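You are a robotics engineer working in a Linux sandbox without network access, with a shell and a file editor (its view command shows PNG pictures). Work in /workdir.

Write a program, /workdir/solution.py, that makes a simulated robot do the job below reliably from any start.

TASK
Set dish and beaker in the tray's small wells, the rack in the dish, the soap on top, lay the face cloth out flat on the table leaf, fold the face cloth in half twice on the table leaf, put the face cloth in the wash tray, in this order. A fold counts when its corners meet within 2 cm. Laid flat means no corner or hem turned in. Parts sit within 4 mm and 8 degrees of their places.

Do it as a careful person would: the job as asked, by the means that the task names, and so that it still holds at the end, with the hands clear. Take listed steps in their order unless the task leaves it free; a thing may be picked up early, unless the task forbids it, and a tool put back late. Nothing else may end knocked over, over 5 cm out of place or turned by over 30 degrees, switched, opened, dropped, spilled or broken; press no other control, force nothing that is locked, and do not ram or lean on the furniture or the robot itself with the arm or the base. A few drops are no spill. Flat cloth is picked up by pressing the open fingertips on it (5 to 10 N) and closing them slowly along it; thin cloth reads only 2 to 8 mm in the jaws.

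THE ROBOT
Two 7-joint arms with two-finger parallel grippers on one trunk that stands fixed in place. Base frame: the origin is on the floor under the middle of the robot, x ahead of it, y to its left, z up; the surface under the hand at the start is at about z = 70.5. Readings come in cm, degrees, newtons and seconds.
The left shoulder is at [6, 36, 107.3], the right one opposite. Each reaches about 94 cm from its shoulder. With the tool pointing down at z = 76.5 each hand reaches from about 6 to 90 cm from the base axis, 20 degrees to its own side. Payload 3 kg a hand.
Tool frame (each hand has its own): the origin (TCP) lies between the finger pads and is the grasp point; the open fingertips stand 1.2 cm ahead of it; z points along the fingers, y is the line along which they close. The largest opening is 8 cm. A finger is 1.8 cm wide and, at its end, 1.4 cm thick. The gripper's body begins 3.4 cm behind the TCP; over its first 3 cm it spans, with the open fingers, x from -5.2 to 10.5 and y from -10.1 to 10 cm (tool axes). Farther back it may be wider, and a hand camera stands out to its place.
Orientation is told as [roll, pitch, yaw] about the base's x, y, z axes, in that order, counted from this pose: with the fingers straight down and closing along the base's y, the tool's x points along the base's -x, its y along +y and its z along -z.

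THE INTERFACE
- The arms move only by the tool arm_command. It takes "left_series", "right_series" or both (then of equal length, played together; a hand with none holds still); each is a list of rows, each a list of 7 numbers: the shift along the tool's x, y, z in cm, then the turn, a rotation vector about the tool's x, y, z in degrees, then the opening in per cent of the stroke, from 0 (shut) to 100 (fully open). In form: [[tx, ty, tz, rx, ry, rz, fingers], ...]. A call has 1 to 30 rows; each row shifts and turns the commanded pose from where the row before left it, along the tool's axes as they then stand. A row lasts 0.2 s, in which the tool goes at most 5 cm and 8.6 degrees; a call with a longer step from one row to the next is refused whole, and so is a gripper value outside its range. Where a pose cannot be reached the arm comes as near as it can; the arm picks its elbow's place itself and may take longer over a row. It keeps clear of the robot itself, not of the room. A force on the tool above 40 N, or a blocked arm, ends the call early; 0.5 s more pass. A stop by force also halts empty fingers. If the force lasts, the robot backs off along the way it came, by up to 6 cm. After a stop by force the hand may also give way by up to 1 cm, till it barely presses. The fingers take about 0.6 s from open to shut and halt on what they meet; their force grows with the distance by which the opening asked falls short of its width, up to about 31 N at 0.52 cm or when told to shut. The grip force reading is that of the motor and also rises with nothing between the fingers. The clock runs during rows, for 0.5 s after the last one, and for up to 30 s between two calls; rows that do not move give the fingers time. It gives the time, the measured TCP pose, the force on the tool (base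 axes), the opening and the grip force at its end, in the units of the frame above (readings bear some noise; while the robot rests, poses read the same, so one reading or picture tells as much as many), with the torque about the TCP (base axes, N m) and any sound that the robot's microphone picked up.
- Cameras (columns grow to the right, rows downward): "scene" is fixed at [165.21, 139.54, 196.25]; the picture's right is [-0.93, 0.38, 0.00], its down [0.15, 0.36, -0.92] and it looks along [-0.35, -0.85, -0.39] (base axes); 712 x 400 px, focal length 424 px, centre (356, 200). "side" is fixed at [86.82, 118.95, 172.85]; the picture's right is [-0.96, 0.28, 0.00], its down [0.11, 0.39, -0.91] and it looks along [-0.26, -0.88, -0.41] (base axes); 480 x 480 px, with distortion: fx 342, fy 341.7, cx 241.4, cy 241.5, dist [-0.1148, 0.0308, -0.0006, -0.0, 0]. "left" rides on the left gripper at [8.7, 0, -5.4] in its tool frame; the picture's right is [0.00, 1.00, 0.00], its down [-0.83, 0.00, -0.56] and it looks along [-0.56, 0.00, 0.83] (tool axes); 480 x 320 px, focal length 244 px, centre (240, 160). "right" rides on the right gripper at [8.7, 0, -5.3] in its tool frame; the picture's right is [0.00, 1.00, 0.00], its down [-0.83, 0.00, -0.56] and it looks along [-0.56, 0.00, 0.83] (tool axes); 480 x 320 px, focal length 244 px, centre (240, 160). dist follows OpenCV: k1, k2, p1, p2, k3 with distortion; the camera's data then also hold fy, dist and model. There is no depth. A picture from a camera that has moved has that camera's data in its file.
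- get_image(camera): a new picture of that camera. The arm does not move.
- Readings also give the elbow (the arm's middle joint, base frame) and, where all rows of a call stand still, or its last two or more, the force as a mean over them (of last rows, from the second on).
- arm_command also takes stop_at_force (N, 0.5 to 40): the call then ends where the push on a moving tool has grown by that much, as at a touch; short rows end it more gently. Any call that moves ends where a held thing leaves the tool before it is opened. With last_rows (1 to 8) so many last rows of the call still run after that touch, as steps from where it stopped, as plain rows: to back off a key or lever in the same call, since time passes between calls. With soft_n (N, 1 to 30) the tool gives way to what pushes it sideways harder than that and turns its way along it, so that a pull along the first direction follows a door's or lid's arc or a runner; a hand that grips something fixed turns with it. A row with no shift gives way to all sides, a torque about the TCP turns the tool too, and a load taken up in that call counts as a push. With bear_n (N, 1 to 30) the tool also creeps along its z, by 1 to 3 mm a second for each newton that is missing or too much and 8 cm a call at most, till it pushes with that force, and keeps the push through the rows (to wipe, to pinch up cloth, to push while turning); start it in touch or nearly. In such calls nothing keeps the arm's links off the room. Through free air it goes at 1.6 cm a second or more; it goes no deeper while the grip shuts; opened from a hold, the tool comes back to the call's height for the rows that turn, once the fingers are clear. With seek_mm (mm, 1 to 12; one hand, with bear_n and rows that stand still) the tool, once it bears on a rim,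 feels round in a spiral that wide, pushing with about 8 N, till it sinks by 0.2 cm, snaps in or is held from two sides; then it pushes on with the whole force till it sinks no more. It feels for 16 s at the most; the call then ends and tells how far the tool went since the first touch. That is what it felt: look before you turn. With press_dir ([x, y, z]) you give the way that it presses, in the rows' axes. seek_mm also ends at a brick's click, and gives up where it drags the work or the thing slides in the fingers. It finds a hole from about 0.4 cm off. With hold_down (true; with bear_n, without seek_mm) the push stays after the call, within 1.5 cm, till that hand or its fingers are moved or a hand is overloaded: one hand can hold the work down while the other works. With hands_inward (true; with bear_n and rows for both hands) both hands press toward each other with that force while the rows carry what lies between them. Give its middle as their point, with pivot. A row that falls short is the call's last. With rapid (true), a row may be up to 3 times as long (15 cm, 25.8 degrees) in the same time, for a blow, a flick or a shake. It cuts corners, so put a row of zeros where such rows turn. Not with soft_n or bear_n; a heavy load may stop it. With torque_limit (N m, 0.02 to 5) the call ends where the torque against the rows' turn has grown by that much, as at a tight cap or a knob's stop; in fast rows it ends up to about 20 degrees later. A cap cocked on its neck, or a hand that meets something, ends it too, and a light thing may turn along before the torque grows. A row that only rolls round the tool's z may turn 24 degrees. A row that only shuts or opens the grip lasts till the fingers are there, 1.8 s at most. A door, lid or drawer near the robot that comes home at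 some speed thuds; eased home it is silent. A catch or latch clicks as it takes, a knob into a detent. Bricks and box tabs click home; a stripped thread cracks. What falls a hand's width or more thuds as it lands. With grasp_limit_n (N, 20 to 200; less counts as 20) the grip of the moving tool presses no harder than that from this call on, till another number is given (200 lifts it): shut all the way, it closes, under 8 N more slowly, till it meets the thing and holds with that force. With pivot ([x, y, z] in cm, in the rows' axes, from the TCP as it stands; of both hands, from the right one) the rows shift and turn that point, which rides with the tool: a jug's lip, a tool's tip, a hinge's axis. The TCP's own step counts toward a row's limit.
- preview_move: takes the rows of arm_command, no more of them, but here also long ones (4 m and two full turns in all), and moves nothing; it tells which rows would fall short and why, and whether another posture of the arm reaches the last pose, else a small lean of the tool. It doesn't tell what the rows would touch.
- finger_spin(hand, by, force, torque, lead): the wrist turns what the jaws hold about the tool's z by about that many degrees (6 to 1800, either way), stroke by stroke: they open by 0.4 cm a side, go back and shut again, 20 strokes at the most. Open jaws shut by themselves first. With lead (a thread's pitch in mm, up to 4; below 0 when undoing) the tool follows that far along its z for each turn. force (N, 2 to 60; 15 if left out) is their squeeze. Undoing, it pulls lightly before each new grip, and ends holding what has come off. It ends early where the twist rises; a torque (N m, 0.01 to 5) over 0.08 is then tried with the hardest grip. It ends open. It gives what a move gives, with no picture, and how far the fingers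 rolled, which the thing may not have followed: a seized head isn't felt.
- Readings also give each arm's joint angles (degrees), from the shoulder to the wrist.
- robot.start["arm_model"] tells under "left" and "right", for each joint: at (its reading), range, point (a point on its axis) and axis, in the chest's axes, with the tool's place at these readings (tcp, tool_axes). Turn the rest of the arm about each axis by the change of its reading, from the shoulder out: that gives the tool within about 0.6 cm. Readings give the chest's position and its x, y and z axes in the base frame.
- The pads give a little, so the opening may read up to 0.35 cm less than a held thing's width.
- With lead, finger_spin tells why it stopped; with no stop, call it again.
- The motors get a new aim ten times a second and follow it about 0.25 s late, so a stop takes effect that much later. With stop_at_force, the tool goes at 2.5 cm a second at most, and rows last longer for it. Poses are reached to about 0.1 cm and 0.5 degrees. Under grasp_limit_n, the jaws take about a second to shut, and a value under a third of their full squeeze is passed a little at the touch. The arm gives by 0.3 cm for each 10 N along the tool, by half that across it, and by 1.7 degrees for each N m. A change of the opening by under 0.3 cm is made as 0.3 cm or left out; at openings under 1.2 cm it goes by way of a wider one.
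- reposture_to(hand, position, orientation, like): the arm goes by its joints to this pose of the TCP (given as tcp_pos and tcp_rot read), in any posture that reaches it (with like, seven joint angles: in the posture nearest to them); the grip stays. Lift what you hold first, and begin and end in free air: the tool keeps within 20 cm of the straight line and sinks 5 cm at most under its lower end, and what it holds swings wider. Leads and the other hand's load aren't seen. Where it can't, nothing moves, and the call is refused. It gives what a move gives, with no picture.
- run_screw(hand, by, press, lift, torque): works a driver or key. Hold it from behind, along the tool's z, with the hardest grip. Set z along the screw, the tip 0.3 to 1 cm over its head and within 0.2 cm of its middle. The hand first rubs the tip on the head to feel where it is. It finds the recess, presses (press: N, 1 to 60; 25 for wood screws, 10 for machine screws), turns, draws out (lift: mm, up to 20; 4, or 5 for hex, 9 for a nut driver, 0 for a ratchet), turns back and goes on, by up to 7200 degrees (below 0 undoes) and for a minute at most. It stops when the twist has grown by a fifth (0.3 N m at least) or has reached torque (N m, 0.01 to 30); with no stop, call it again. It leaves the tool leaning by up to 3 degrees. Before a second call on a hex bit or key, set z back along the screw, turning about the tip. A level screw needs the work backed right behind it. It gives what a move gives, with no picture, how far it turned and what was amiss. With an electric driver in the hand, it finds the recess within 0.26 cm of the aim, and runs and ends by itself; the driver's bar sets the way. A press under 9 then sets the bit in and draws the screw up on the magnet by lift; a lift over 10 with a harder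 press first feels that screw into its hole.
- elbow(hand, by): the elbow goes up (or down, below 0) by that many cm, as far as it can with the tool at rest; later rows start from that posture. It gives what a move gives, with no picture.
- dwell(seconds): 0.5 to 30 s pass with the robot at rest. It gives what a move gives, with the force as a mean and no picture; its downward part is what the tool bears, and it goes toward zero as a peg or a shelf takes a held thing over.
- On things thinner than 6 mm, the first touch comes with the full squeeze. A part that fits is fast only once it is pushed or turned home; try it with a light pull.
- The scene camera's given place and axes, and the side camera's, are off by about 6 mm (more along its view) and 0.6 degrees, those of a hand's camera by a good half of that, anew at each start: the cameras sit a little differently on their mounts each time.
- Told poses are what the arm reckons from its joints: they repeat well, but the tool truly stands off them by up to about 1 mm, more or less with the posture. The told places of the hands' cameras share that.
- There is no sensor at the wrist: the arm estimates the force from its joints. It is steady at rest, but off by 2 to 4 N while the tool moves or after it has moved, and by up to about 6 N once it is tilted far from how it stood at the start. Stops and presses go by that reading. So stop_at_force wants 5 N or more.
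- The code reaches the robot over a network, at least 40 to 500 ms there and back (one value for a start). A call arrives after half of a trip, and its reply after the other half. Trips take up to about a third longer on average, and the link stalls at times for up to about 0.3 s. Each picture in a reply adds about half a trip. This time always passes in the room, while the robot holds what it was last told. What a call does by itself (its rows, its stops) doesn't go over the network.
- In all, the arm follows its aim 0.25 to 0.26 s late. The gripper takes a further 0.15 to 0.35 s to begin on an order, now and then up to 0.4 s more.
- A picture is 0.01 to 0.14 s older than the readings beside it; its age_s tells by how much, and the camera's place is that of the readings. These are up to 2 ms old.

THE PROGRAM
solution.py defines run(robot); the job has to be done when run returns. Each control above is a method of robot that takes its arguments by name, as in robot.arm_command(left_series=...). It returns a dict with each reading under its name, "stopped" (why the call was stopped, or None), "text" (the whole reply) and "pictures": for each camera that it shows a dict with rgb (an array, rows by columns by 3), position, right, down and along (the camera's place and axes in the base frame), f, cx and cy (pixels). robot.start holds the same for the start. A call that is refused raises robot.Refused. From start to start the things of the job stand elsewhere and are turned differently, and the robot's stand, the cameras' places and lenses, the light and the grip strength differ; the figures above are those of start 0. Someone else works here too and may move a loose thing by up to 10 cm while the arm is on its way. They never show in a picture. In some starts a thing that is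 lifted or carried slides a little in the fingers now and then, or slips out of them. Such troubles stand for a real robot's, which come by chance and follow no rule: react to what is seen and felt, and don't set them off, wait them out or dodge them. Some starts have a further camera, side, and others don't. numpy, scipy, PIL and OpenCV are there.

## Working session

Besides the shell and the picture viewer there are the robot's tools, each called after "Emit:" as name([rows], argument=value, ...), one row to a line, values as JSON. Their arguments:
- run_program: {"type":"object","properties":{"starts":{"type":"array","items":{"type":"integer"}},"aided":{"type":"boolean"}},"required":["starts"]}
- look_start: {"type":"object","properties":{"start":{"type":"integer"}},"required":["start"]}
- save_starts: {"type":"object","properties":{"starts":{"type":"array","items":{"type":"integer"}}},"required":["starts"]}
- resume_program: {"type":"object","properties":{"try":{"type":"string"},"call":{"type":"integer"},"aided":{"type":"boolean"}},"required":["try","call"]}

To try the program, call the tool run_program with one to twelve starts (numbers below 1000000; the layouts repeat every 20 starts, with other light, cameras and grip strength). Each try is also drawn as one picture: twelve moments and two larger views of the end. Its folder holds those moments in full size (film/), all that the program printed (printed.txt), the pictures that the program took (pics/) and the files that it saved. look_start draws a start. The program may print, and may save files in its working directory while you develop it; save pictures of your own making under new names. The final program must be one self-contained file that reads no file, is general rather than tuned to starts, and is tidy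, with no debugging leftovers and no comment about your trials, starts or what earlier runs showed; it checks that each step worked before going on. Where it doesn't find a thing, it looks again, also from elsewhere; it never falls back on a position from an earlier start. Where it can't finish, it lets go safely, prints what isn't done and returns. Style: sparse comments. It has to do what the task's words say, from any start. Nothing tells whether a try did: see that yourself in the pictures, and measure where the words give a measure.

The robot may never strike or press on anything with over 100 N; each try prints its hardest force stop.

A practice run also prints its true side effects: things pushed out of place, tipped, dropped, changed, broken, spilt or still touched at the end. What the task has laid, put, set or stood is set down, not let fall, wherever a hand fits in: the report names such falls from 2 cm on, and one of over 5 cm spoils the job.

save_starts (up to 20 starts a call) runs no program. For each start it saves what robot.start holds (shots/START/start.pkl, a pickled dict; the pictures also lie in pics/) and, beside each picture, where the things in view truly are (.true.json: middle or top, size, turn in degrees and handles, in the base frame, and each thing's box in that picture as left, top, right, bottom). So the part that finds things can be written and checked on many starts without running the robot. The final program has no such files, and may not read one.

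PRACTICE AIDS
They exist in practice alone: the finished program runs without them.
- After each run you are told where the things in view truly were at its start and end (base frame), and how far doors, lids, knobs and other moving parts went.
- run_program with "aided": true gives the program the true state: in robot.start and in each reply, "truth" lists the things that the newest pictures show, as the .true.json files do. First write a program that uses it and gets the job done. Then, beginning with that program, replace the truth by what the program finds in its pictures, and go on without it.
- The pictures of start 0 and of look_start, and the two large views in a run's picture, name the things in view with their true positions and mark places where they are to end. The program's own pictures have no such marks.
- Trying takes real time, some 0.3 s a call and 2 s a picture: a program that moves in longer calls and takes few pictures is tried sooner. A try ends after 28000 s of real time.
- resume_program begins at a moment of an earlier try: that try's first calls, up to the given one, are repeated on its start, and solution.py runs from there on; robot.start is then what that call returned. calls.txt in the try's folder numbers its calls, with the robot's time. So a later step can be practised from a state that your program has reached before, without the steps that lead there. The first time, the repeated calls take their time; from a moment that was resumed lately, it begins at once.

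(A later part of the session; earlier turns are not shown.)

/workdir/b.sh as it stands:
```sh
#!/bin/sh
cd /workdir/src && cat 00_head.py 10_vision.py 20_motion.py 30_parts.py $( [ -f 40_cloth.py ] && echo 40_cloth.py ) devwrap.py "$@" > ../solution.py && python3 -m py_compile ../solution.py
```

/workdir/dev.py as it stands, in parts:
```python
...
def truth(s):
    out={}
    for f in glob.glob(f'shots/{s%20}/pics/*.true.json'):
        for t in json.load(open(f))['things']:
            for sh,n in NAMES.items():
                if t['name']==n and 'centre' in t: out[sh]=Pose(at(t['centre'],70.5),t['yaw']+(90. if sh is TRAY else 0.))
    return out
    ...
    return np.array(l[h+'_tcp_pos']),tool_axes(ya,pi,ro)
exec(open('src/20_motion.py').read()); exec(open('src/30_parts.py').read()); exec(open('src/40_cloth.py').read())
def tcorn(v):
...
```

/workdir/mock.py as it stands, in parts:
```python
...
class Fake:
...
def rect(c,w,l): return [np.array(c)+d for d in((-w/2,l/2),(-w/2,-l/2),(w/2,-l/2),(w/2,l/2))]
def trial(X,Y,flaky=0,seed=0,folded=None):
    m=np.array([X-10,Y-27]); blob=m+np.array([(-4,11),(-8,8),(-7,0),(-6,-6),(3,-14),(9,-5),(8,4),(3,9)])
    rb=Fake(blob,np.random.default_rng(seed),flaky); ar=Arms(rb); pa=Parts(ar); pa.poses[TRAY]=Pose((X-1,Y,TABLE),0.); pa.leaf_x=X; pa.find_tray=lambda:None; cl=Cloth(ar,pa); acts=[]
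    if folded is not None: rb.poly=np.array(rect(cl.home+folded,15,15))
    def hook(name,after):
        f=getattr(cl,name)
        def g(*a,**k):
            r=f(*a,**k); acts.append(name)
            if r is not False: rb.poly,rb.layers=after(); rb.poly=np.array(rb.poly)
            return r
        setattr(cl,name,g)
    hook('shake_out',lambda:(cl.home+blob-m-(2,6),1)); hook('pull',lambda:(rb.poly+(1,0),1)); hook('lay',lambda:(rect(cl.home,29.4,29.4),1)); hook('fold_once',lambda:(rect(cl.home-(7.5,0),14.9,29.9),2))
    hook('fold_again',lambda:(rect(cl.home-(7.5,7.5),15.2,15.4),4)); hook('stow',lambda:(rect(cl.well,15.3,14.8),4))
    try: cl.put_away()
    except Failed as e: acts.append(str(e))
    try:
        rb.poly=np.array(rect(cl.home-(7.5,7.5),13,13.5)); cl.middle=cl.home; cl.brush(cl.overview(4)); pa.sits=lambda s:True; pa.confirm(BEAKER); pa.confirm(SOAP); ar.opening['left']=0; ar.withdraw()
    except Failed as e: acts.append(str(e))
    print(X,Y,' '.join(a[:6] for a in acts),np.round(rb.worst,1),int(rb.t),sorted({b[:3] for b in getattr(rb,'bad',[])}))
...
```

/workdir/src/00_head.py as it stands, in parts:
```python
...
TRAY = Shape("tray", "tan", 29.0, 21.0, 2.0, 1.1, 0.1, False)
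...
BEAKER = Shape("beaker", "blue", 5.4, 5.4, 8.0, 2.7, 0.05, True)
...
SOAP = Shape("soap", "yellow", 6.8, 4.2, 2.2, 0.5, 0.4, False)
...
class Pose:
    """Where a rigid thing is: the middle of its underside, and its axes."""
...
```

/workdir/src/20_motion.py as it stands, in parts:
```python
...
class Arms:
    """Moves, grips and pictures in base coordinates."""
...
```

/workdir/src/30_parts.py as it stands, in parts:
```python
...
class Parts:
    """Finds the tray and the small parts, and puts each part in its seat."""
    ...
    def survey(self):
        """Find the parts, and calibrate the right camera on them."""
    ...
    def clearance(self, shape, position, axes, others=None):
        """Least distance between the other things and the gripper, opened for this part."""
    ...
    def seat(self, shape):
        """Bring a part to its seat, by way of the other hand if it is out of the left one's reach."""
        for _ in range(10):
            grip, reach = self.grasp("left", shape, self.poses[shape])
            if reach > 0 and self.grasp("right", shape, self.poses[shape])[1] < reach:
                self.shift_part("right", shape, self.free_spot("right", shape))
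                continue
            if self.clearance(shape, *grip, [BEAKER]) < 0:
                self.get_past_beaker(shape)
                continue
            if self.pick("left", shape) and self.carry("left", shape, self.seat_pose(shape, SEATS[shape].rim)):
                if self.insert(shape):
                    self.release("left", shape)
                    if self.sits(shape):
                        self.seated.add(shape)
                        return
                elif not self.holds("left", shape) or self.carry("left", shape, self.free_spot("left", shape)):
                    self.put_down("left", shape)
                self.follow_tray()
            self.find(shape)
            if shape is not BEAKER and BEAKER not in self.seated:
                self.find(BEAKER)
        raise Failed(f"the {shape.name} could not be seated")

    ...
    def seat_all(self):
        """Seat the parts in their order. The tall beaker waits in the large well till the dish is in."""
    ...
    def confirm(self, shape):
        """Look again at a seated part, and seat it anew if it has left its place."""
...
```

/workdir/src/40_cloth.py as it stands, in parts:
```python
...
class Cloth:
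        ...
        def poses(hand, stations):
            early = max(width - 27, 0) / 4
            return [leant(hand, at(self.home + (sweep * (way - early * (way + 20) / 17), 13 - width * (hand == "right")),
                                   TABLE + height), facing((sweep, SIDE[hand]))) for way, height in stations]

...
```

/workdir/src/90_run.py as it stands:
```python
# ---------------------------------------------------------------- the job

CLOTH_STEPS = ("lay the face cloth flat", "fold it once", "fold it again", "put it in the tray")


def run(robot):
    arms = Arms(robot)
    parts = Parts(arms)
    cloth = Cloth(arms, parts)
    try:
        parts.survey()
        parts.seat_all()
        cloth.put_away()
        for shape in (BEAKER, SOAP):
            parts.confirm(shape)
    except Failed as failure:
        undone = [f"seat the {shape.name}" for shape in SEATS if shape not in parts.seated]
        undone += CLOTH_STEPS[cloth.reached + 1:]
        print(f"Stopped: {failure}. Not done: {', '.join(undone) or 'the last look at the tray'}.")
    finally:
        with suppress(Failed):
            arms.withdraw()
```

```bash
cd /workdir && for r in 045_start50 027_start30; do grep -n 'genexpr\|pick-move' runs/$r/log.txt | cut -c1-170 | head -12 | tail -6; done; python3 - <<'EOF'
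def sub(s,a,b):
    assert s.count(a)==1,(s.count(a),a)
    return s.replace(a,b)
p='src/30_parts.py'; s=open(p).read()
s=sub(s,'''        for _ in range(10):
            grip, reach''','''        for attempt in range(10):
            grip, reach''')
s=sub(s,'''            if self.clearance(shape, *grip, [BEAKER]) < 0:
''','''            # The gripper doesn't fill the corners of its plan, so a tight spot is first tried by feel.
            if self.clearance(shape, *grip, [BEAKER]) < (0 if attempt > 1 else -2):
''')
open(p,'w').write(s)
EOF
sed -i 's/pa.find_tray=lambda:None;/pa.find_tray=lambda:None; pa.follow_tray=lambda:None;/; s/rect(cl.home,29.4,29.4)/rect(cl.home,29.2,29.3)/' mock.py; python3 mock.py
```

```text
59:  t94 pick-move 3  ('l', [51.07, 6.61, 75.18], [-0.1, -0.4, -71.4], [-0.8, 0.0, 0.1], 5.79) 
61:  t96 pick-move 2  ('l', [51.08, 6.63, 75.01], [0.0, 0.1, -71.1], [-0.2, -0.2, 0.1], 5.79) 
62:  t98 <genexpr>-move 6 {'stop_at_force': 7} ('l', [50.95, 6.62, 72.23], [0.0, 0.2, -71.1], [-0.1, 0.1, -0.7], 5.79) 
78:  t126 pick-move 4  ('l', [50.44, -4.77, 75.69], [0.0, -0.4, -112.0], [0.1, -0.2, 0.1], 5.41) 
80:  t128 pick-move 2  ('l', [50.4, -4.78, 75.67], [0.1, 0.3, -112.1], [0.2, 1.0, -0.6], 5.41) 
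81:  t130 <genexpr>-move 8 {'stop_at_force': 7} ('l', [50.4, -4.73, 72.09], [0.3, -0.1, -112.1], [0.7, 0.8, 0.7], 5.41) 
59:  t86 pick-move 4  ('l', [51.13, 6.74, 75.06], [0.2, 0.2, -71.1], [-0.4, -0.5, 0.1], 5.76) 
61:  t87 pick-move 2  ('l', [50.98, 6.75, 75.16], [-0.2, -0.1, -71.1], [0.2, -0.9, 0.4], 5.76) 
62:  t89 <genexpr>-move 6 {'stop_at_force': 7} ('l', [50.96, 6.74, 72.16], [-0.2, -0.1, -71.1], [-0.3, -0.5, 0.6], 5.76) 
78:  t114 pick-move 4  ('l', [50.32, -4.58, 75.68], [0.1, 0.2, -111.8], [0.1, -0.7, 1.5], 5.41) 
80:  t116 pick-move 2  ('l', [50.42, -4.65, 75.69], [0.2, 0.2, -111.8], [-0.5, -0.5, 1.1], 5.41) 
81:  t118 <genexpr>-move 8 {'stop_at_force': 7} ('l', [50.27, -4.8, 72.17], [0.1, -0.3, -112.4], [-0.4, -1.0, 1.5], 5.41) 
45.5 16.5 pull lay fold_o fold_a stow [23.4 65.7] 194 []
45.5 36.5 pull lay fold_o fold_a stow [23.4 64. ] 194 []
60.5 36.5 pull lay fold_o fold_a stow [31.7 69.7] 195 []
65.5 31.5 pull lay fold_o fold_a stow [31.7 71.1] 195 [('travel', 'reach', 'left')]
60.5 21.5 pull lay fold_o fold_a stow [31.7 70.3] 194 []
55.5 26.5 pull lay fold_o fold_a stow [30.3 69. ] 208 []
55.5 26.5 pull lay fold_o fold_a stow [30.3 69. ] 200 []
45.5 16.5 shake_ pull lay fold_o fold_a stow [23.3 68.1] 230 []
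45.5 16.5 shake_ pull lay fold_o fold_a stow [23.3 68.1] 231 []
45.5 36.5 shake_ pull lay fold_o fold_a stow [25.4 64. ] 227 []
45.5 36.5 shake_ pull lay fold_o fold_a stow [25.4 64. ] 228 []
65.5 31.5 shake_ pull lay fold_o fold_a stow [31.7 71.1] 228 [('travel', 'reach', 'left')]
65.5 31.5 shake_ pull lay fold_o fold_a stow [31.7 71.1] 228 [('travel', 'reach', 'left')]
```

```bash
cd /workdir && cat > mock2.py <<'EOF'
"""logic smoke test of the parts code with faked vision"""
from mock import *
import mock,dev,collections
exec(open('src/90_run.py').read())
G=dev.__dict__
cnt=collections.Counter()
def one(s,p):
    rng=np.random.default_rng(s); T=truth(s); T[TRAY]=Pose(T[TRAY].foot,0.)
    rb=Fake(rect((0,90),1,1),rng,p/5); rb.get_image=lambda camera:{'pictures':{camera:dict(rgb=np.full((320,480,3),100,np.uint8)[:40,:40],position=[0,0,100],right=[0,-1,0],down=[-1,0,0],along=[0,0,-1],f=244,cx=20,cy=20)}}
    ar=Arms(rb); P=Parts(ar)
    G['fit']=lambda pairs,poses,*a,**k:{sh:Pose(q.foot+rng.normal(0,.05,3)*(1,1,0)-(0,0,.6*(rng.random()<p and 2 in k.get('free',()))),q.axes) for sh,q in poses.items()}
    G['support']=lambda *a:(0.1 if rng.random()<p else .9,1)
    def det(views,sh,low,high,*a,**k):
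        if sh is TRAY: return T[TRAY]
        return Pose(T[TRAY].foot+(rng.uniform(-8,14),rng.uniform(-30,5),0),float(rng.uniform(0,180))) if sh in seen else (seen.add(sh) or T[sh])
    seen=set(); G['detect']=det
    P.holds=lambda h,sh:rng.random()>p/2
    for n in('get_past_beaker','put_down','free_spot','find'):
        def w(f,n):
            def g(*a): cnt[n]+=1; return f(*a)
            return g
        setattr(P,n,w(getattr(P,n),n))
    try: P.survey(); P.seat_all(); P.confirm(BEAKER); P.confirm(SOAP); r='ok'
    except Failed as e: r=str(e)
    print(s,p,r,int(rb.t),dict(cnt)); cnt.clear()
for s in(0,10,19): one(s,0)
for s in range(8): one(s,.15)
EOF
time python3 mock2.py
```

```text
0 0 ok 163 {'free_spot': 1}
10 0 ok 140 {}
19 0 ok 165 {'free_spot': 1}
0 0.15 the beaker could not be seated 1275 {'put_down': 10, 'find': 45, 'free_spot': 17, 'get_past_beaker': 8}
1 0.15 ok 531 {'put_down': 4, 'find': 14, 'free_spot': 5, 'get_past_beaker': 1}
2 0.15 the beaker could not be seated 825 {'free_spot': 12, 'put_down': 7, 'find': 29, 'get_past_beaker': 5}
3 0.15 the rack could not be seated 647 {'find': 22, 'get_past_beaker': 4, 'free_spot': 7, 'put_down': 8}
4 0.15 the beaker could not be seated 855 {'find': 29, 'free_spot': 12, 'get_past_beaker': 4, 'put_down': 11}
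5 0.15 ok 508 {'put_down': 5, 'find': 14, 'free_spot': 4, 'get_past_beaker': 1}
6 0.15 the rack could not be seated 845 {'put_down': 12, 'find': 22, 'free_spot': 15, 'get_past_beaker': 7}
7 0.15 ok 195 {'free_spot': 1, 'put_down': 1, 'find': 3}
numpy/_core/fromnumeric.py:3860: RuntimeWarning: Mean of empty slice.
  return _methods._mean(a, axis=axis, dtype=dtype,
numpy/_core/_methods.py:144: RuntimeWarning: invalid value encountered in divide
  ret = ret.dtype.type(ret / rcount)

real	0m39.980s
user	0m40.120s
sys	0m0.048s
```

```bash
cd /workdir && ./b.sh 90_run.py clog.py w1.py
```

```text
(no output)
```

Emit:
run_program(starts=[61,62,66,67,69,70,71,72,74,75,76,80], aided=true)

```text
start 61: the program ran to its end; ended at 356 s after 209 calls; force stops 0; side effects: none; picture: runs/047_start61/film.png
truly, at the start (base frame, cm): soap dish middle [74.8, 7.8, 71.7], turned -85.0 degrees; soap rack middle [68.0, -8.8, 71.3], turned -35.0 degrees; bar of soap middle [65.7, 5.4, 71.6], turned -103.0 degrees; beaker middle [61.9, 15.4, 74.5], turned -91.0 degrees; face cloth middle [50.7, 6.1, 72.3], its own corners [[44.6, 18.2, 70.8], [43.3, 6.9, 70.9], [57.2, -8.0, 70.8], [52.3, 18.9, 72.1]], 39% lying open; table leaf top [60.5, -14.5, 70.5], turned -90.0 degrees; wash tray top [55.5, 31.5, 71.1], turned -90.0 degrees; wash tray middle [59.5, 31.5, 71.5], turned -90.0 degrees; cotton wipe middle [89.0, -18.3, 70.7], its own corners [[84.9, -23.3, 70.6], [91.4, -23.9, 70.8], [93.1, -13.2, 70.6], [86.5, -12.6, 70.7]], 100% lying open; cotton wipe middle [92.6, -30.3, 72.6], its own corners [[93.1, -34.5, 72.4], [96.3, -28.8, 72.4], [96.4, -28.5, 72.6], [93.2, -34.3, 72.7]], 57% lying open; cotton wipe middle [92.2, -30.1, 72.1], its own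 corners [[91.7, -25.9, 72.1], [88.5, -31.6, 72.0], [88.5, -31.9, 72.2], [91.6, -26.1, 72.4]], 57% lying open; cotton wipe middle [92.5, -30.4, 71.5], its own corners [[93.1, -34.6, 71.4], [96.3, -28.8, 71.3], [96.3, -28.6, 71.6], [93.2, -34.4, 71.6]], 57% lying open; cotton wipe middle [92.2, -30.2, 71.0], its own corners [[91.7, -26.0, 70.9], [88.5, -31.8, 70.8], [88.4, -32.0, 71.1], [91.6, -26.2, 71.1]], 57% lying open
truly, at the end (base frame, cm): soap dish middle [70.0, 35.5, 72.3], turned -90.0 degrees; soap rack middle [70.0, 35.4, 73.1], turned -90.0 degrees; bar of soap middle [69.9, 35.6, 75.0], turned -91.0 degrees; beaker middle [69.9, 25.8, 75.1], turned -94.0 degrees; face cloth middle [55.6, 32.4, 72.4], its own corners [[48.9, 25.9, 73.8], [49.7, 24.6, 71.4], [49.0, 24.8, 72.0], [48.9, 24.4, 72.6]], 25% lying open; table leaf top [60.5, -14.5, 70.5], turned -90.0 degrees; wash tray top [55.6, 31.5, 71.1], turned -90.0 degrees; wash tray middle [59.6, 31.5, 71.5], turned -90.0 degrees
done 344.6 1321

start 62: the program ran to its end; ended at 422 s after 233 calls; force stops 0; side effects: none; picture: runs/047_start62/film.png
truly, at the start (base frame, cm): soap dish middle [59.2, 11.6, 71.7], turned -177.0 degrees; soap rack middle [65.2, -0.9, 71.3], turned 53.0 degrees; bar of soap middle [52.8, -4.4, 71.6], turned 167.0 degrees; beaker middle [55.5, 19.1, 74.5], turned -93.0 degrees; face cloth middle [42.6, 9.3, 72.4], its own corners [[39.5, 19.5, 70.8], [34.9, 9.6, 70.8], [44.5, -4.8, 70.8], [45.0, 20.6, 72.5]], 34% lying open; table leaf top [50.5, -9.5, 70.5], turned -90.0 degrees; wash tray top [45.5, 36.5, 71.1], turned -90.0 degrees; wash tray middle [49.5, 36.5, 71.5], turned -90.0 degrees; cotton wipe middle [79.0, -13.3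, 70.7], its own corners [[74.9, -18.3, 70.6], [81.4, -19.0, 70.8], [83.0, -8.3, 70.6], [76.5, -7.6, 70.7]], 100% lying open; cotton wipe middle [82.6, -25.3, 72.6], its own corners [[83.1, -29.6, 72.4], [86.3, -23.8, 72.4], [86.4, -23.5, 72.6], [83.2, -29.3, 72.7]], 57% lying open; cotton wipe middle [82.2, -25.1, 72.1], its own corners [[81.7, -20.9, 72.1], [78.5, -26.7, 72.0], [78.4, -26.9, 72.2], [81.6, -21.1, 72.4]], 57% lying open; cotton wipe middle [82.5, -25.4, 71.5], its own corners [[83.1, -29.6, 71.4], [86.2, -23.8, 71.3], [86.3, -23.6, 71.6], [83.2, -29.4, 71.6]], 57% lying open; cotton wipe middle [82.2, -25.2, 71.0], its own corners [[81.7, -21.0, 70.9], [78.5, -26.8, 70.8], [78.4, -27.0, 71.1], [81.6, -21.2, 71.1]], 57% lying open; cotton wipe middle [81.9, -34.8, 73.1], its own corners [[81.9, -39.1, 72.9], [85.7, -33.7, 72.9], [85.9, -33.5, 73.2], [82.1, -38.9, 73.2]], 57% lying open; small drawer middle [84.2, -26.2, 71.9], turned -119.0 degrees; cotton wipe middle [81.6, -34.6, 72.6], its own corners [[81.6, -30.4, 72.6], [77.7, -35.7, 72.4], [77.6, -36.0, 72.7], [81.5, -30.6, 72.9]], 58% lying open
truly, at the end (base frame, cm): soap dish middle [59.8, 40.5, 72.3], turned -90.0 degrees; soap rack middle [59.9, 40.5, 73.1], turned 90.0 degrees; bar of soap middle [59.9, 40.6, 75.0], turned 90.0 degrees; beaker middle [59.8, 30.8, 75.1], turned -86.0 degrees; face cloth middle [45.3, 36.7, 72.3], its own corners [[37.8, 30.8, 74.0], [38.2, 29.9, 71.4], [38.2, 29.7, 72.0], [37.8, 29.2, 72.5]], 26% lying open; table leaf top [50.5, -9.5, 70.5], turned -90.0 degrees; wash tray top [45.5, 36.5, 71.1], turned -90.0 degrees; wash tray middle [49.5, 36.5, 71.5], turned -90.0 degrees
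done 410.3 1871

start 66: the program ran to its end; ended at 375 s after 218 calls; force stops 0; side effects: none; picture: runs/047_start66/film.png
truly, at the start (base frame, cm): soap dish middle [73.8, 13.3, 71.7], turned 90.0 degrees; soap rack middle [63.4, -8.8, 71.3], turned 149.0 degrees; bar of soap middle [65.9, 11.4, 71.6], turned -69.0 degrees; beaker middle [60.2, 21.6, 74.5], turned -88.0 degrees; face cloth middle [52.6, 9.3, 72.4], its own corners [[49.5, 19.5, 70.8], [44.9, 9.6, 70.8], [54.5, -4.8, 70.8], [55.0, 20.6, 72.5]], 34% lying open; table leaf top [60.5, -9.5, 70.5], turned -90.0 degrees; wash tray top [55.5, 36.5, 71.1], turned -90.0 degrees; wash tray middle [59.5, 36.5, 71.5], turned -90.0 degrees; cotton wipe middle [89.0, -13.3, 70.7], its own corners [[84.9, -18.3, 70.6], [91.4, -18.9, 70.8], [93.1, -8.2, 70.6], [86.5, -7.6, 70.7]], 100% lying open
truly, at the end (base frame, cm): soap dish middle [69.9, 40.6, 72.3], turned 90.0 degrees; soap rack middle [69.9, 40.6, 73.1], turned 90.0 degrees; bar of soap middle [70.0, 40.7, 75.0], turned -90.0 degrees; beaker middle [69.8, 30.8, 75.1], turned -95.0 degrees; face cloth middle [55.6, 36.8, 72.4], its own corners [[48.6, 30.4, 74.0], [48.6, 29.6, 71.4], [48.7, 29.4, 72.0], [48.5, 29.2, 72.6]], 26% lying open; table leaf top [60.5, -9.5, 70.5], turned -90.0 degrees; wash tray top [55.5, 36.5, 71.1], turned -90.0 degrees; wash tray middle [59.5, 36.5, 71.5], turned -90.0 degrees
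done 364.3 1759

start 67: the program ran to its end; ended at 342 s after 195 calls; force stops 0; side effects: none; picture: runs/047_start67/film.png
truly, at the start (base frame, cm): soap dish middle [74.1, 12.9, 71.7], turned -83.0 degrees; soap rack middle [68.9, -9.9, 71.3], turned 80.0 degrees; bar of soap middle [66.0, 1.8, 71.6], turned -69.0 degrees; beaker middle [64.3, 11.8, 74.5], turned -82.0 degrees; face cloth middle [52.6, 4.3, 72.4], its own corners [[49.5, 14.5, 70.8], [44.9, 4.6, 70.8], [54.5, -9.8, 70.8], [55.0, 15.6, 72.5]], 34% lying open; table leaf top [60.5, -14.5, 70.5], turned -90.0 degrees; wash tray top [55.5, 31.5, 71.1], turned -90.0 degrees; wash tray middle [59.5, 31.5, 71.5], turned -90.0 degrees; cotton wipe middle [89.0, -18.3, 70.7], its own corners [[84.9, -23.3, 70.6], [91.4, -24.0, 70.8], [93.0, -13.3, 70.6], [86.5, -12.6, 70.7]], 100% lying open; cotton wipe middle [92.6, -30.3, 72.6], its own corners [[93.1, -34.6, 72.4], [96.3, -28.8, 72.4], [96.4, -28.5, 72.6], [93.2, -34.3, 72.7]], 57% lying open; cotton wipe middle [92.2, -30.1, 72.1], its own corners [[91.7, -25.9, 72.1], [88.5, -31.7, 72.0], [88.4, -31.9, 72.2], [91.6, -26.1, 72.4]], 57% lying open; cotton wipe middle [92.5, -30.4, 71.5], its own corners [[93.1, -34.6, 71.4], [96.2, -28.8, 71.3], [96.3, -28.6, 71.6], [93.2, -34.4, 71.6]], 57% lying open; cotton wipe middle [92.2, -30.2, 71.0], its own corners [[91.7, -26.0, 70.9], [88.5, -31.8, 70.8], [88.4, -32.0, 71.1], [91.6, -26.2, 71.1]], 57% lying open
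truly, at the end (base frame, cm): soap dish middle [69.9, 35.6, 72.3], turned -90.0 degrees; soap rack middle [70.0, 35.6, 73.1], turned 90.0 degrees; bar of soap middle [70.0, 35.6, 75.0], turned -90.0 degrees; beaker middle [70.0, 25.8, 75.1], turned -87.0 degrees; face cloth middle [55.9, 31.6, 72.4], its own corners [[49.1, 25.0, 73.9], [48.9, 24.7, 71.4], [48.9, 24.3, 72.0], [48.9, 23.9, 72.6]], 25% lying open; table leaf top [60.5, -14.5, 70.5], turned -90.0 degrees; wash tray top [55.6, 31.5, 71.1], turned -90.0 degrees; wash tray middle [59.6, 31.5, 71.5], turned -90.0 degrees
done 330.3 1353

start 69: the program ran to its end; ended at 361 s after 210 calls; force stops 0; side effects: none; picture: runs/047_start69/film.png
truly, at the start (base frame, cm): soap dish middle [74.5, 3.1, 71.7], turned -87.0 degrees; soap rack middle [71.1, -10.3, 71.3], turned -92.0 degrees; bar of soap middle [64.7, -27.7, 71.6], turned 164.0 degrees; beaker middle [65.5, -0.6, 74.5], turned -108.0 degrees; face cloth middle [52.0, -9.5, 72.3], its own corners [[46.8, 2.7, 70.8], [44.0, -9.1, 70.9], [53.6, -23.3, 70.8], [56.1, 2.4, 70.9]], 36% lying open; table leaf top [60.5, -24.5, 70.5], turned -90.0 degrees; wash tray top [55.5, 21.5, 71.1], turned -90.0 degrees; wash tray middle [59.5, 21.5, 71.5], turned -90.0 degrees
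truly, at the end (base frame, cm): soap dish middle [69.9, 25.6, 72.3], turned -90.0 degrees; soap rack middle [70.0, 25.5, 73.1], turned 90.0 degrees; bar of soap middle [70.1, 25.7, 75.0], turned -90.0 degrees; beaker middle [70.0, 15.7, 75.1], turned -101.0 degrees; face cloth middle [55.3, 21.9, 72.4], its own corners [[48.8, 15.0, 73.8], [48.2, 15.0, 71.4], [48.4, 14.4, 72.0], [48.5, 14.2, 72.6]], 25% lying open; table leaf top [60.5, -24.5, 70.5], turned -90.0 degrees; wash tray top [55.5, 21.5, 71.1], turned -90.0 degrees
find rack [ 70.6 -20.1  70.5] 87 0
done 349.8 1287

start 70: the program ran to its end; ended at 438 s after 265 calls; force stops 0; side effects: none; picture: runs/047_start70/film.png
truly, at the start (base frame, cm): soap dish middle [59.3, 7.7, 71.7], turned -97.0 degrees; soap rack middle [50.9, 6.6, 71.3], turned -71.0 degrees; bar of soap middle [50.3, -4.7, 71.6], turned -112.0 degrees; beaker middle [48.8, -14.1, 74.5], turned 90.0 degrees; face cloth middle [36.6, 1.0, 72.6], its own corners [[31.8, 13.5, 70.8], [29.0, 1.4, 71.0], [37.9, -11.0, 70.8], [36.8, 12.7, 72.7]], 32% lying open; table leaf top [45.5, -19.5, 70.5], turned -90.0 degrees; wash tray top [40.5, 26.5, 71.1], turned -90.0 degrees; cotton wipe middle [77.6, -35.3, 72.6], its own corners [[78.0, -39.6, 72.4], [81.3, -33.8, 72.4], [81.4, -33.5, 72.6], [78.2, -39.3, 72.7]], 57% lying open; cotton wipe middle [74.0, -23.3, 70.7], its own corners [[69.9, -28.3, 70.6], [76.4, -29.0, 70.8], [78.0, -18.3, 70.6], [71.5, -17.6, 70.7]], 100% lying open; cotton wipe middle [77.2, -35.1, 72.1], its own corners [[76.7, -30.9, 72.1], [73.5, -36.7, 72.0], [73.4, -36.9, 72.2], [76.6, -31.1, 72.4]], 57% lying open; cotton wipe middle [77.5, -35.4, 71.5], its own corners [[78.1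, -39.6, 71.4], [81.2, -33.8, 71.3], [81.3, -33.6, 71.6], [78.2, -39.4, 71.6]], 57% lying open; wash tray middle [44.5, 26.5, 71.5], turned -90.0 degrees; cotton wipe middle [77.2, -35.2, 71.0], its own corners [[76.7, -31.0, 70.9], [73.5, -36.8, 70.8], [73.4, -37.0, 71.1], [76.6, -31.2, 71.1]], 57% lying open; cotton wipe middle [76.9, -44.8, 73.1], its own corners [[76.9, -49.1, 72.9], [80.7, -43.7, 72.9], [80.9, -43.5, 73.2], [77.1, -48.9, 73.2]], 57% lying open; cotton wipe middle [76.6, -44.6, 72.6], its own corners [[76.6, -40.4, 72.6], [72.7, -45.7, 72.4], [72.6, -46.0, 72.7], [76.5, -40.6, 72.9]], 58% lying open; small drawer middle [79.2, -36.2, 71.9], turned -119.0 degrees
truly, at the end (base frame, cm): soap dish middle [55.0, 30.5, 72.3], turned -90.0 degrees; soap rack middle [55.0, 30.5, 73.1], turned -90.0 degrees; bar of soap middle [55.0, 30.5, 75.0], turned -90.0 degrees; beaker middle [55.0, 20.7, 75.1], turned 85.0 degrees; face cloth middle [40.3, 26.7, 72.4], its own corners [[33.4, 19.2, 72.5], [33.1, 20.3, 73.5], [32.8, 19.8, 71.4], [33.4, 19.5, 72.0]], 26% lying open; table leaf top [45.5, -19.5, 70.5], turned -90.0 degrees; wash tray top [40.5, 26.5, 71.1], turned -90.0 degrees; wash tray middle [44.5, 26.5, 71.5], turned -90.0 degrees; cotton wipe middle [72.0, -52.5, 73.1], its own corners [[71.8, -56.7, 72.9], [75.9, -51.5, 72.9], [76.0, -51.3, 73.4], [72.0, -56.5, 73.2]], 58% lying open; cotton wipe middle [71.7, -52.3, 72.6], its own corners [[71.8, -48.1, 72.5], [67.7, -53.2, 72.5], [67.6, -53.5, 72.8], [71.7, -48.3, 72.8]], 58% lying open; cotton wipe middle [72.0, -52.5, 72.0], its own corners [[71.8, -56.8, 71.8], [75.9, -51.6, 71.8], [76.0, -51.4, 72.1], [72.0, -56.5, 72.1]], 58% lying open; cotton wipe middle [71.6, -52.4, 71.5],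 its own corners [[71.7, -48.2, 71.4], [67.7, -53.4, 71.3], [67.5, -53.6, 71.6], [71.5, -48.4, 71.7]], 58% lying open; cotton wipe middle [71.9, -52.6, 71.0], its own corners [[71.8, -56.8, 70.8], [75.8, -51.6, 70.8], [76.0, -51.4, 71.1], [71.9, -56.6, 71.1]], 58% lying open; small drawer middle [73.4, -53.7, 71.9], turned -128.0 degrees
find rack [44.6 14.9 72. ] 138 22
done 426.6 1798

start 71: the program ran to its end; ended at 342 s after 209 calls; force stops 0; side effects: none; picture: runs/047_start71/film.png
truly, at the start (base frame, cm): soap dish middle [64.5, -1.3, 71.7], turned -90.0 degrees; soap rack middle [60.9, -14.7, 71.3], turned 82.0 degrees; bar of soap middle [53.6, -23.8, 71.6], turned 100.0 degrees; beaker middle [57.1, -5.5, 74.5], turned 86.0 degrees; face cloth middle [42.6, -10.7, 72.4], its own corners [[39.5, -0.5, 70.8], [34.9, -10.4, 70.8], [44.5, -24.8, 70.8], [45.0, 0.6, 72.5]], 34% lying open; table leaf top [50.5, -29.5, 70.5], turned -90.0 degrees; wash tray top [45.5, 16.5, 71.1], turned -90.0 degrees; wash tray middle [49.5, 16.5, 71.5], turned -90.0 degrees; cotton wipe middle [79.0, -33.3, 70.7], its own corners [[74.9, -38.3, 70.6], [81.4, -39.0, 70.8], [83.0, -28.3, 70.6], [76.5, -27.6, 70.7]], 100% lying open; cotton wipe middle [82.6, -45.3, 72.6], its own corners [[83.0, -49.6, 72.4], [86.3, -43.8, 72.4], [86.4, -43.5, 72.6], [83.2, -49.3, 72.7]], 57% lying open; cotton wipe middle [82.2, -45.1, 72.1], its own corners [[81.7, -40.9, 72.1], [78.5, -46.7, 72.0], [78.4, -46.9, 72.2], [81.6, -41.1, 72.4]], 57% lying open; cotton wipe middle [82.5, -45.4, 71.5], its own corners [[83.1, -49.6, 71.4], [86.2, -43.8, 71.3], [86.3, -43.6, 71.6], [83.2, -49.4, 71.6]], 57% lying open; cotton wipe middle [82.2, -45.2, 71.0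], its own corners [[81.7, -41.0, 70.9], [78.5, -46.8, 70.8], [78.4, -47.0, 71.1], [81.6, -41.2, 71.1]], 57% lying open; cotton wipe middle [81.9, -54.8, 73.1], its own corners [[81.9, -59.1, 72.9], [85.7, -53.7, 72.9], [85.9, -53.5, 73.2], [82.1, -58.9, 73.2]], 57% lying open; small drawer middle [84.2, -46.2, 71.9], turned -119.0 degrees; cotton wipe middle [81.6, -54.6, 72.6], its own corners [[81.6, -50.4, 72.6], [77.7, -55.7, 72.4], [77.6, -56.0, 72.7], [81.5, -50.6, 72.9]], 58% lying open
truly, at the end (base frame, cm): soap dish middle [59.8, 20.6, 72.3], turned -90.0 degrees; soap rack middle [59.9, 20.5, 73.1], turned 90.0 degrees; bar of soap middle [59.8, 20.6, 75.0], turned -89.0 degrees; beaker middle [59.9, 10.8, 75.1], turned 91.0 degrees; face cloth middle [45.5, 16.8, 72.4], its own corners [[38.3, 10.5, 73.8], [38.5, 10.0, 71.4], [38.2, 9.8, 72.0], [38.1, 9.4, 72.6]], 25% lying open; table leaf top [50.5, -29.5, 70.5], turned -90.0 degrees; wash tray top [45.5, 16.5, 71.1], turned -90.0 degrees
find dish [57.3 -1.3 70.5] 90 0
find beaker [44.5 17.5 71.1] -1 0
done 330.4 1296

start 72: the program ran to its end; ended at 437 s after 196 calls; force stops 0; side effects: none; picture: runs/047_start72/film.png
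truly, at the start (base frame, cm): soap dish middle [69.7, 15.2, 71.7], turned 97.0 degrees; soap rack middle [54.2, -9.8, 71.3], turned 21.0 degrees; bar of soap middle [59.2, 11.3, 71.6], turned -90.0 degrees; beaker middle [58.2, 20.2, 74.5], turned -99.0 degrees; face cloth middle [47.0, 12.6, 72.5], its own corners [[42.6, 24.5, 70.8], [39.2, 12.7, 71.0], [49.7, -1.9, 70.8], [47.7, 22.9, 71.1]], 34% lying open; table leaf top [55.5, -9.5, 70.5], turned -90.0 degrees; wash tray top [50.5, 36.5, 71.1], turned -90.0 degrees; wash tray middle [54.5, 36.5, 71.5], turned -90.0 degrees; cotton wipe middle [84.0, -13.3, 70.7], its own corners [[79.9, -18.3, 70.6], [86.4, -18.9, 70.8], [88.1, -8.2, 70.6], [81.5, -7.6, 70.7]], 100% lying open; cotton wipe middle [87.6, -25.3, 72.6], its own corners [[88.1, -29.5, 72.4], [91.3, -23.8, 72.4], [91.4, -23.5, 72.6], [88.2, -29.3, 72.7]], 57% lying open; cotton wipe middle [87.2, -25.1, 72.1], its own corners [[86.7, -20.9, 72.1], [83.5, -26.6, 72.0], [83.5, -26.9, 72.2], [86.6, -21.1, 72.4]], 57% lying open; cotton wipe middle [87.5, -25.4, 71.5], its own corners [[88.1, -29.6, 71.4], [91.3, -23.8, 71.3], [91.3, -23.6, 71.6], [88.2, -29.4, 71.6]], 57% lying open; cotton wipe middle [87.2, -25.2, 71.0], its own corners [[86.7, -21.0, 70.9], [83.5, -26.8, 70.8], [83.4, -27.0, 71.1], [86.6, -21.2, 71.1]], 57% lying open; cotton wipe middle [86.9, -34.8, 73.1], its own corners [[86.9, -39.0, 72.9], [90.7, -33.7, 72.9], [90.9, -33.5, 73.2], [87.1, -38.8, 73.2]], 57% lying open; small drawer middle [89.2, -26.2, 71.9], turned -119.0 degrees; cotton wipe middle [86.6, -34.6, 72.6], its own corners [[86.6, -30.4, 72.6], [82.8, -35.7, 72.4], [82.6, -36.0, 72.7], [86.5, -30.6, 72.9]], 58% lying open
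truly, at the end (base frame, cm): soap dish middle [64.9, 40.4, 72.3], turned 90.0 degrees; soap rack middle [65.0, 40.5, 73.1], turned 90.0 degrees; bar of soap middle [65.0, 40.4, 75.0], turned -90.0 degrees; beaker middle [64.9, 30.7, 75.1], turned -101.0 degrees; face cloth middle [50.4, 36.9, 72.4], its own corners [[43.5, 30.4, 73.6], [43.6, 29.8, 71.4], [43.4, 29.6, 72.0], [43.3, 29.1, 72.5]], 26% lying open; table leaf top [55.5, -9.5, 70.5], turned -90.0 degrees; wash tray top [50.5, 36.5, 71.1], turned -90.0 degrees; wash tray middle [54.5, 36.5, 71.5], turned -90.0 degrees
find dish [66.6 19.9 70.5] 99 0
find beaker [49.5 37.5 71.1] 11 0
done 422.8 1545

start 74: the program ran to its end; ended at 544 s after 287 calls; force stops 0; side effects: none; picture: runs/047_start74/film.png
truly, at the start (base frame, cm): soap dish middle [59.4, 19.8, 71.7], turned -93.0 degrees; soap rack middle [61.3, 4.8, 71.3], turned -71.0 degrees; bar of soap middle [52.0, 3.2, 71.6], turned -102.0 degrees; beaker middle [49.9, 18.7, 74.5], turned -73.0 degrees; face cloth middle [35.4, 5.5, 72.5], its own corners [[30.0, 17.6, 70.8], [27.6, 6.6, 70.9], [41.9, -8.5, 70.8], [34.7, 14.8, 73.7]], 35% lying open; table leaf top [45.5, -9.5, 70.5], turned -90.0 degrees; wash tray top [40.5, 36.5, 71.1], turned -90.0 degrees; wash tray middle [44.5, 36.5, 71.5], turned -90.0 degrees; cotton wipe middle [74.0, -13.3, 70.7], its own corners [[69.9, -18.3, 70.6], [76.4, -18.9, 70.8], [78.1, -8.2, 70.6], [71.5, -7.6, 70.7]], 100% lying open; cotton wipe middle [77.6, -25.3, 72.6], its own corners [[78.1, -29.5, 72.4], [81.3, -23.8, 72.4], [81.4, -23.5, 72.6], [78.2, -29.3, 72.7]], 57% lying open; cotton wipe middle [77.2, -25.1, 72.1], its own corners [[76.7, -20.9, 72.1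], [73.5, -26.6, 72.0], [73.5, -26.9, 72.2], [76.6, -21.1, 72.4]], 57% lying open; cotton wipe middle [77.5, -25.4, 71.5], its own corners [[78.1, -29.6, 71.4], [81.3, -23.8, 71.3], [81.3, -23.6, 71.6], [78.2, -29.4, 71.6]], 57% lying open; cotton wipe middle [77.2, -25.2, 71.0], its own corners [[76.7, -21.0, 70.9], [73.5, -26.8, 70.8], [73.4, -27.0, 71.1], [76.6, -21.2, 71.1]], 57% lying open; small drawer middle [79.2, -26.2, 71.9], turned -119.0 degrees; cotton wipe middle [82.4, -28.1, 73.2], its own corners [[83.0, -32.3, 73.4], [86.1, -26.5, 73.0], [86.2, -26.2, 73.3], [83.1, -32.1, 73.6]], 58% lying open; cotton wipe middle [82.1, -27.9, 72.6], its own corners [[81.6, -23.7, 72.4], [78.4, -29.5, 72.4], [78.3, -29.7, 72.7], [81.5, -23.9, 72.6]], 57% lying open
truly, at the end (base frame, cm): soap dish middle [54.9, 40.5, 72.3], turned -90.0 degrees; soap rack middle [54.9, 40.6, 73.1], turned -90.0 degrees; bar of soap middle [54.9, 40.6, 75.0], turned -90.0 degrees; beaker middle [54.9, 30.8, 75.1], turned -76.0 degrees; face cloth middle [40.6, 36.8, 72.4], its own corners [[33.5, 30.4, 73.6], [33.3, 30.0, 71.8], [33.5, 29.7, 72.4], [33.6, 29.3, 73.1]], 26% lying open; table leaf top [45.5, -9.5, 70.5], turned -90.0 degrees; wash tray top [40.5, 36.5, 71.1], turned -90.0 degrees; wash tray middle [44.5, 36.5, 71.5], turned -90.0 degrees; cotton wipe middle [72.0, -42.5, 73.1], its own corners [[71.8, -46.7, 72.9], [75.9, -41.5, 72.9], [76.0, -41.3, 73.4], [72.0, -46.5, 73.2]], 58% lying open; cotton wipe middle [71.7, -42.3, 72.6], its own corners [[71.8, -38.0, 72.5], [67.8, -43.2, 72.5], [67.6, -43.5, 72.8], [71.7, -38.3, 72.8]], 58% lying open; cotton wipe middle [72.0, -42.5, 72.0], its own corners [[71.9, -46.7, 71.8], [75.9, -41.5, 71.8], [76.0, -41.3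, 72.1], [72.0, -46.5, 72.1]], 58% lying open; cotton wipe middle [71.6, -42.4, 71.5], its own corners [[71.7, -38.2, 71.4], [67.7, -43.3, 71.3], [67.5, -43.6, 71.6], [71.6, -38.4, 71.7]], 58% lying open; cotton wipe middle [71.9, -42.6, 71.0], its own corners [[71.8, -46.8, 70.8], [75.8, -41.6, 70.8], [76.0, -41.4, 71.1], [72.0, -46.6, 71.1]], 58% lying open; small drawer middle [73.4, -43.7, 71.9], turned -128.0 degrees
find dish [52.  16.6 70.5] 89 0
find beaker [39.5 37.3 71.1] 6 0
done 533.2 2410

start 75: the program ran to its end; ended at 373 s after 206 calls; force stops 0; side effects: none; picture: runs/047_start75/film.png
truly, at the start (base frame, cm): soap dish middle [58.6, -0.4, 71.7], turned -90.0 degrees; soap rack middle [51.9, -11.9, 71.3], turned -145.0 degrees; bar of soap middle [46.8, -29.6, 71.6], turned -32.0 degrees; beaker middle [49.5, 0.1, 74.5], turned -99.0 degrees; face cloth middle [38.1, -7.1, 72.3], its own corners [[34.3, 2.1, 70.8], [29.9, -9.1, 71.0], [42.4, -21.5, 70.8], [42.7, 5.2, 73.5]], 38% lying open; table leaf top [45.5, -29.5, 70.5], turned -90.0 degrees; wash tray top [40.5, 16.5, 71.1], turned -90.0 degrees; wash tray middle [44.5, 16.5, 71.5], turned -90.0 degrees; cotton wipe middle [74.0, -33.3, 70.7], its own corners [[69.9, -38.3, 70.6], [76.4, -39.0, 70.8], [78.0, -28.3, 70.6], [71.5, -27.6, 70.7]], 100% lying open; cotton wipe middle [77.6, -45.3, 72.6], its own corners [[78.0, -49.6, 72.4], [81.3, -43.8, 72.4], [81.4, -43.5, 72.6], [78.2, -49.3, 72.7]], 57% lying open; cotton wipe middle [77.2, -45.1, 72.1], its own corners [[76.7, -40.9, 72.1], [73.5, -46.7, 72.0], [73.4, -46.9, 72.2], [76.6, -41.1, 72.4]], 57% lying open; cotton wipe middle [77.5, -45.4, 71.5], its own corners [[78.1, -49.6, 71.4], [81.2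, -43.8, 71.3], [81.3, -43.6, 71.6], [78.2, -49.4, 71.6]], 57% lying open; cotton wipe middle [77.2, -45.2, 71.0], its own corners [[76.7, -41.0, 70.9], [73.5, -46.8, 70.8], [73.4, -47.0, 71.1], [76.6, -41.2, 71.1]], 57% lying open
truly, at the end (base frame, cm): soap dish middle [55.0, 20.6, 72.3], turned -90.0 degrees; soap rack middle [55.1, 20.6, 73.1], turned -90.0 degrees; bar of soap middle [55.1, 20.6, 75.0], turned 90.0 degrees; beaker middle [54.9, 10.7, 75.1], turned -98.0 degrees; face cloth middle [40.4, 17.2, 72.4], its own corners [[32.9, 10.6, 73.7], [33.6, 10.9, 71.4], [33.6, 10.6, 71.9], [32.7, 9.1, 72.2]], 27% lying open; table leaf top [45.5, -29.5, 70.5], turned -90.0 degrees; wash tray top [40.5, 16.5, 71.1], turned -90.0 degrees; cotton wipe middle [72.0, -62.5, 73.1], its own corners [[71.8, -66.7, 72.9], [75.9, -61.5, 72.9], [76.0, -61.3, 73.4], [72.0, -66.5, 73.2]], 58% lying open; cotton wipe middle [71.7, -62.3, 72.6], its own corners [[71.8, -58.1, 72.5], [67.7, -63.2, 72.5], [67.6, -63.5, 72.8], [71.7, -58.3, 72.8]], 58% lying open; cotton wipe middle [72.0, -62.5, 72.0], its own corners [[71.8, -66.8, 71.8], [75.9, -61.6, 71.8], [76.0, -61.4, 72.1], [72.0, -66.5, 72.1]], 58% lying open; cotton wipe middle [71.6, -62.4, 71.5], its own corners [[71.7, -58.2, 71.4], [67.7, -63.4, 71.3], [67.5, -63.6, 71.6], [71.5, -58.4, 71.7]], 58% lying open; cotton wipe middle [71.9, -62.6, 71.0], its own corners [[71.8, -66.8, 70.8], [75.8, -61.6, 70.8], [76.0, -61.4, 71.1], [71.9, -66.6, 71.1]], 58% lying open
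done 362.7 1489

start 76: the program ran to its end; ended at 404 s after 236 calls; force stops 0; side effects: none; picture: runs/047_start76/film.png
truly, at the start (base frame, cm): soap dish middle [63.8, 8.6, 71.7], turned -84.0 degrees; soap rack middle [58.2, -10.7, 71.3], turned 25.0 degrees; bar of soap middle [55.5, 0.0, 71.6], turned -90.0 degrees; beaker middle [55.6, 10.5, 74.5], turned -99.0 degrees; face cloth middle [40.7, 2.2, 72.4], its own corners [[35.5, 14.7, 70.8], [32.6, 2.7, 71.0], [46.1, -7.8, 70.8], [38.6, 13.4, 73.6]], 37% lying open; table leaf top [50.5, -19.5, 70.5], turned -90.0 degrees; wash tray top [45.5, 26.5, 71.1], turned -90.0 degrees; wash tray middle [49.5, 26.5, 71.5], turned -90.0 degrees; cotton wipe middle [79.0, -23.3, 70.7], its own corners [[74.9, -28.3, 70.6], [81.4, -29.0, 70.8], [83.0, -18.3, 70.6], [76.5, -17.6, 70.7]], 100% lying open; cotton wipe middle [82.6, -35.3, 72.6], its own corners [[83.0, -39.6, 72.4], [86.3, -33.8, 72.4], [86.4, -33.5, 72.6], [83.2, -39.3, 72.7]], 57% lying open; cotton wipe middle [82.2, -35.1, 72.1], its own corners [[81.7, -30.9, 72.1], [78.5, -36.7, 72.0], [78.4, -36.9, 72.2], [81.6, -31.1, 72.4]], 57% lying open; cotton wipe middle [82.5, -35.4, 71.5], its own corners [[83.1, -39.6, 71.4], [86.2, -33.8, 71.3], [86.3, -33.6, 71.6], [83.2, -39.4, 71.6]], 57% lying open; cotton wipe middle [82.2, -35.2, 71.0], its own corners [[81.7, -31.0, 70.9], [78.5, -36.8, 70.8], [78.4, -37.0, 71.1], [81.6, -31.2, 71.1]], 57% lying open; small drawer middle [84.2, -36.2, 71.9], turned -119.0 degrees; cotton wipe middle [81.9, -44.8, 73.1], its own corners [[81.9, -49.1, 72.9], [85.7, -43.7, 72.9], [85.9, -43.5, 73.2], [82.1, -48.9, 73.2]], 57% lying open; cotton wipe middle [81.6, -44.6, 72.6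], its own corners [[81.6, -40.4, 72.6], [77.7, -45.7, 72.4], [77.6, -46.0, 72.7], [81.5, -40.6, 72.9]], 58% lying open
truly, at the end (base frame, cm): soap dish middle [59.9, 30.4, 72.3], turned -90.0 degrees; soap rack middle [59.9, 30.4, 73.1], turned 91.0 degrees; bar of soap middle [60.0, 30.4, 75.0], turned -90.0 degrees; beaker middle [59.9, 20.7, 75.1], turned -96.0 degrees; face cloth middle [45.6, 27.0, 72.5], its own corners [[38.7, 19.9, 73.7], [39.3, 20.3, 71.4], [39.1, 20.3, 71.9], [38.4, 19.0, 72.3]], 26% lying open; table leaf top [50.5, -19.5, 70.5], turned -90.0 degrees; wash tray top [45.5, 26.5, 71.1], turned -90.0 degrees; wash tray middle [49.5, 26.5, 71.5], turned -90.0 degrees
done 394.4 1810

start 80: the program ran to its end; ended at 470 s after 264 calls; force stops 0; side effects: none; picture: runs/047_start80/film.png
truly, at the start (base frame, cm): soap dish middle [74.4, 4.2, 71.7], turned -24.0 degrees; soap rack middle [69.2, -13.2, 71.3], turned 6.0 degrees; bar of soap middle [65.1, 5.9, 71.6], turned -90.0 degrees; beaker middle [71.6, 15.9, 74.5], turned -96.0 degrees; face cloth middle [51.2, 6.8, 72.8], its own corners [[47.7, 18.6, 70.8], [44.6, 8.2, 70.8], [53.2, -7.0, 70.8], [50.4, 17.5, 72.0]], 26% lying open; table leaf top [60.5, -14.5, 70.5], turned -90.0 degrees; wash tray top [55.5, 31.5, 71.1], turned -90.0 degrees; wash tray middle [59.5, 31.5, 71.5], turned -90.0 degrees; cotton wipe middle [89.0, -18.3, 70.7], its own corners [[84.9, -23.3, 70.6], [91.4, -24.0, 70.8], [93.0, -13.3, 70.6], [86.5, -12.6, 70.7]], 100% lying open; cotton wipe middle [92.6, -30.3, 72.6], its own corners [[93.1, -34.6, 72.4], [96.3, -28.8, 72.4], [96.4, -28.5, 72.6], [93.2, -34.3, 72.7]], 57% lying open; cotton wipe middle [92.2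, -30.1, 72.1], its own corners [[91.7, -25.9, 72.1], [88.5, -31.7, 72.0], [88.4, -31.9, 72.2], [91.6, -26.1, 72.4]], 57% lying open; cotton wipe middle [92.5, -30.4, 71.5], its own corners [[93.1, -34.6, 71.4], [96.2, -28.8, 71.3], [96.3, -28.6, 71.6], [93.2, -34.4, 71.6]], 57% lying open; cotton wipe middle [92.2, -30.2, 71.0], its own corners [[91.7, -26.0, 70.9], [88.5, -31.8, 70.8], [88.4, -32.0, 71.1], [91.6, -26.2, 71.1]], 57% lying open; cotton wipe middle [91.9, -39.8, 73.1], its own corners [[91.9, -44.1, 72.9], [95.7, -38.7, 72.9], [95.9, -38.5, 73.2], [92.1, -43.9, 73.2]], 57% lying open; cotton wipe middle [91.6, -39.6, 72.6], its own corners [[91.6, -35.4, 72.6], [87.7, -40.7, 72.4], [87.6, -41.0, 72.7], [91.5, -35.6, 72.9]], 58% lying open; small drawer middle [94.2, -31.2, 71.9], turned -119.0 degrees
truly, at the end (base frame, cm): soap dish middle [69.9, 35.6, 72.3], turned -90.0 degrees; soap rack middle [70.0, 35.6, 73.1], turned 90.0 degrees; bar of soap middle [69.9, 35.7, 75.0], turned -89.0 degrees; beaker middle [70.0, 25.8, 75.1], turned -101.0 degrees; face cloth middle [55.4, 31.9, 72.5], its own corners [[48.4, 24.4, 72.5], [48.2, 25.5, 73.4], [47.8, 25.0, 71.4], [48.4, 24.7, 71.9]], 25% lying open; table leaf top [60.5, -14.5, 70.5], turned -90.0 degrees; wash tray top [55.5, 31.5, 71.1], turned -90.0 degrees; wash tray middle [59.5, 31.5, 71.5], turned -90.0 degrees
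done 458.4 2099
```

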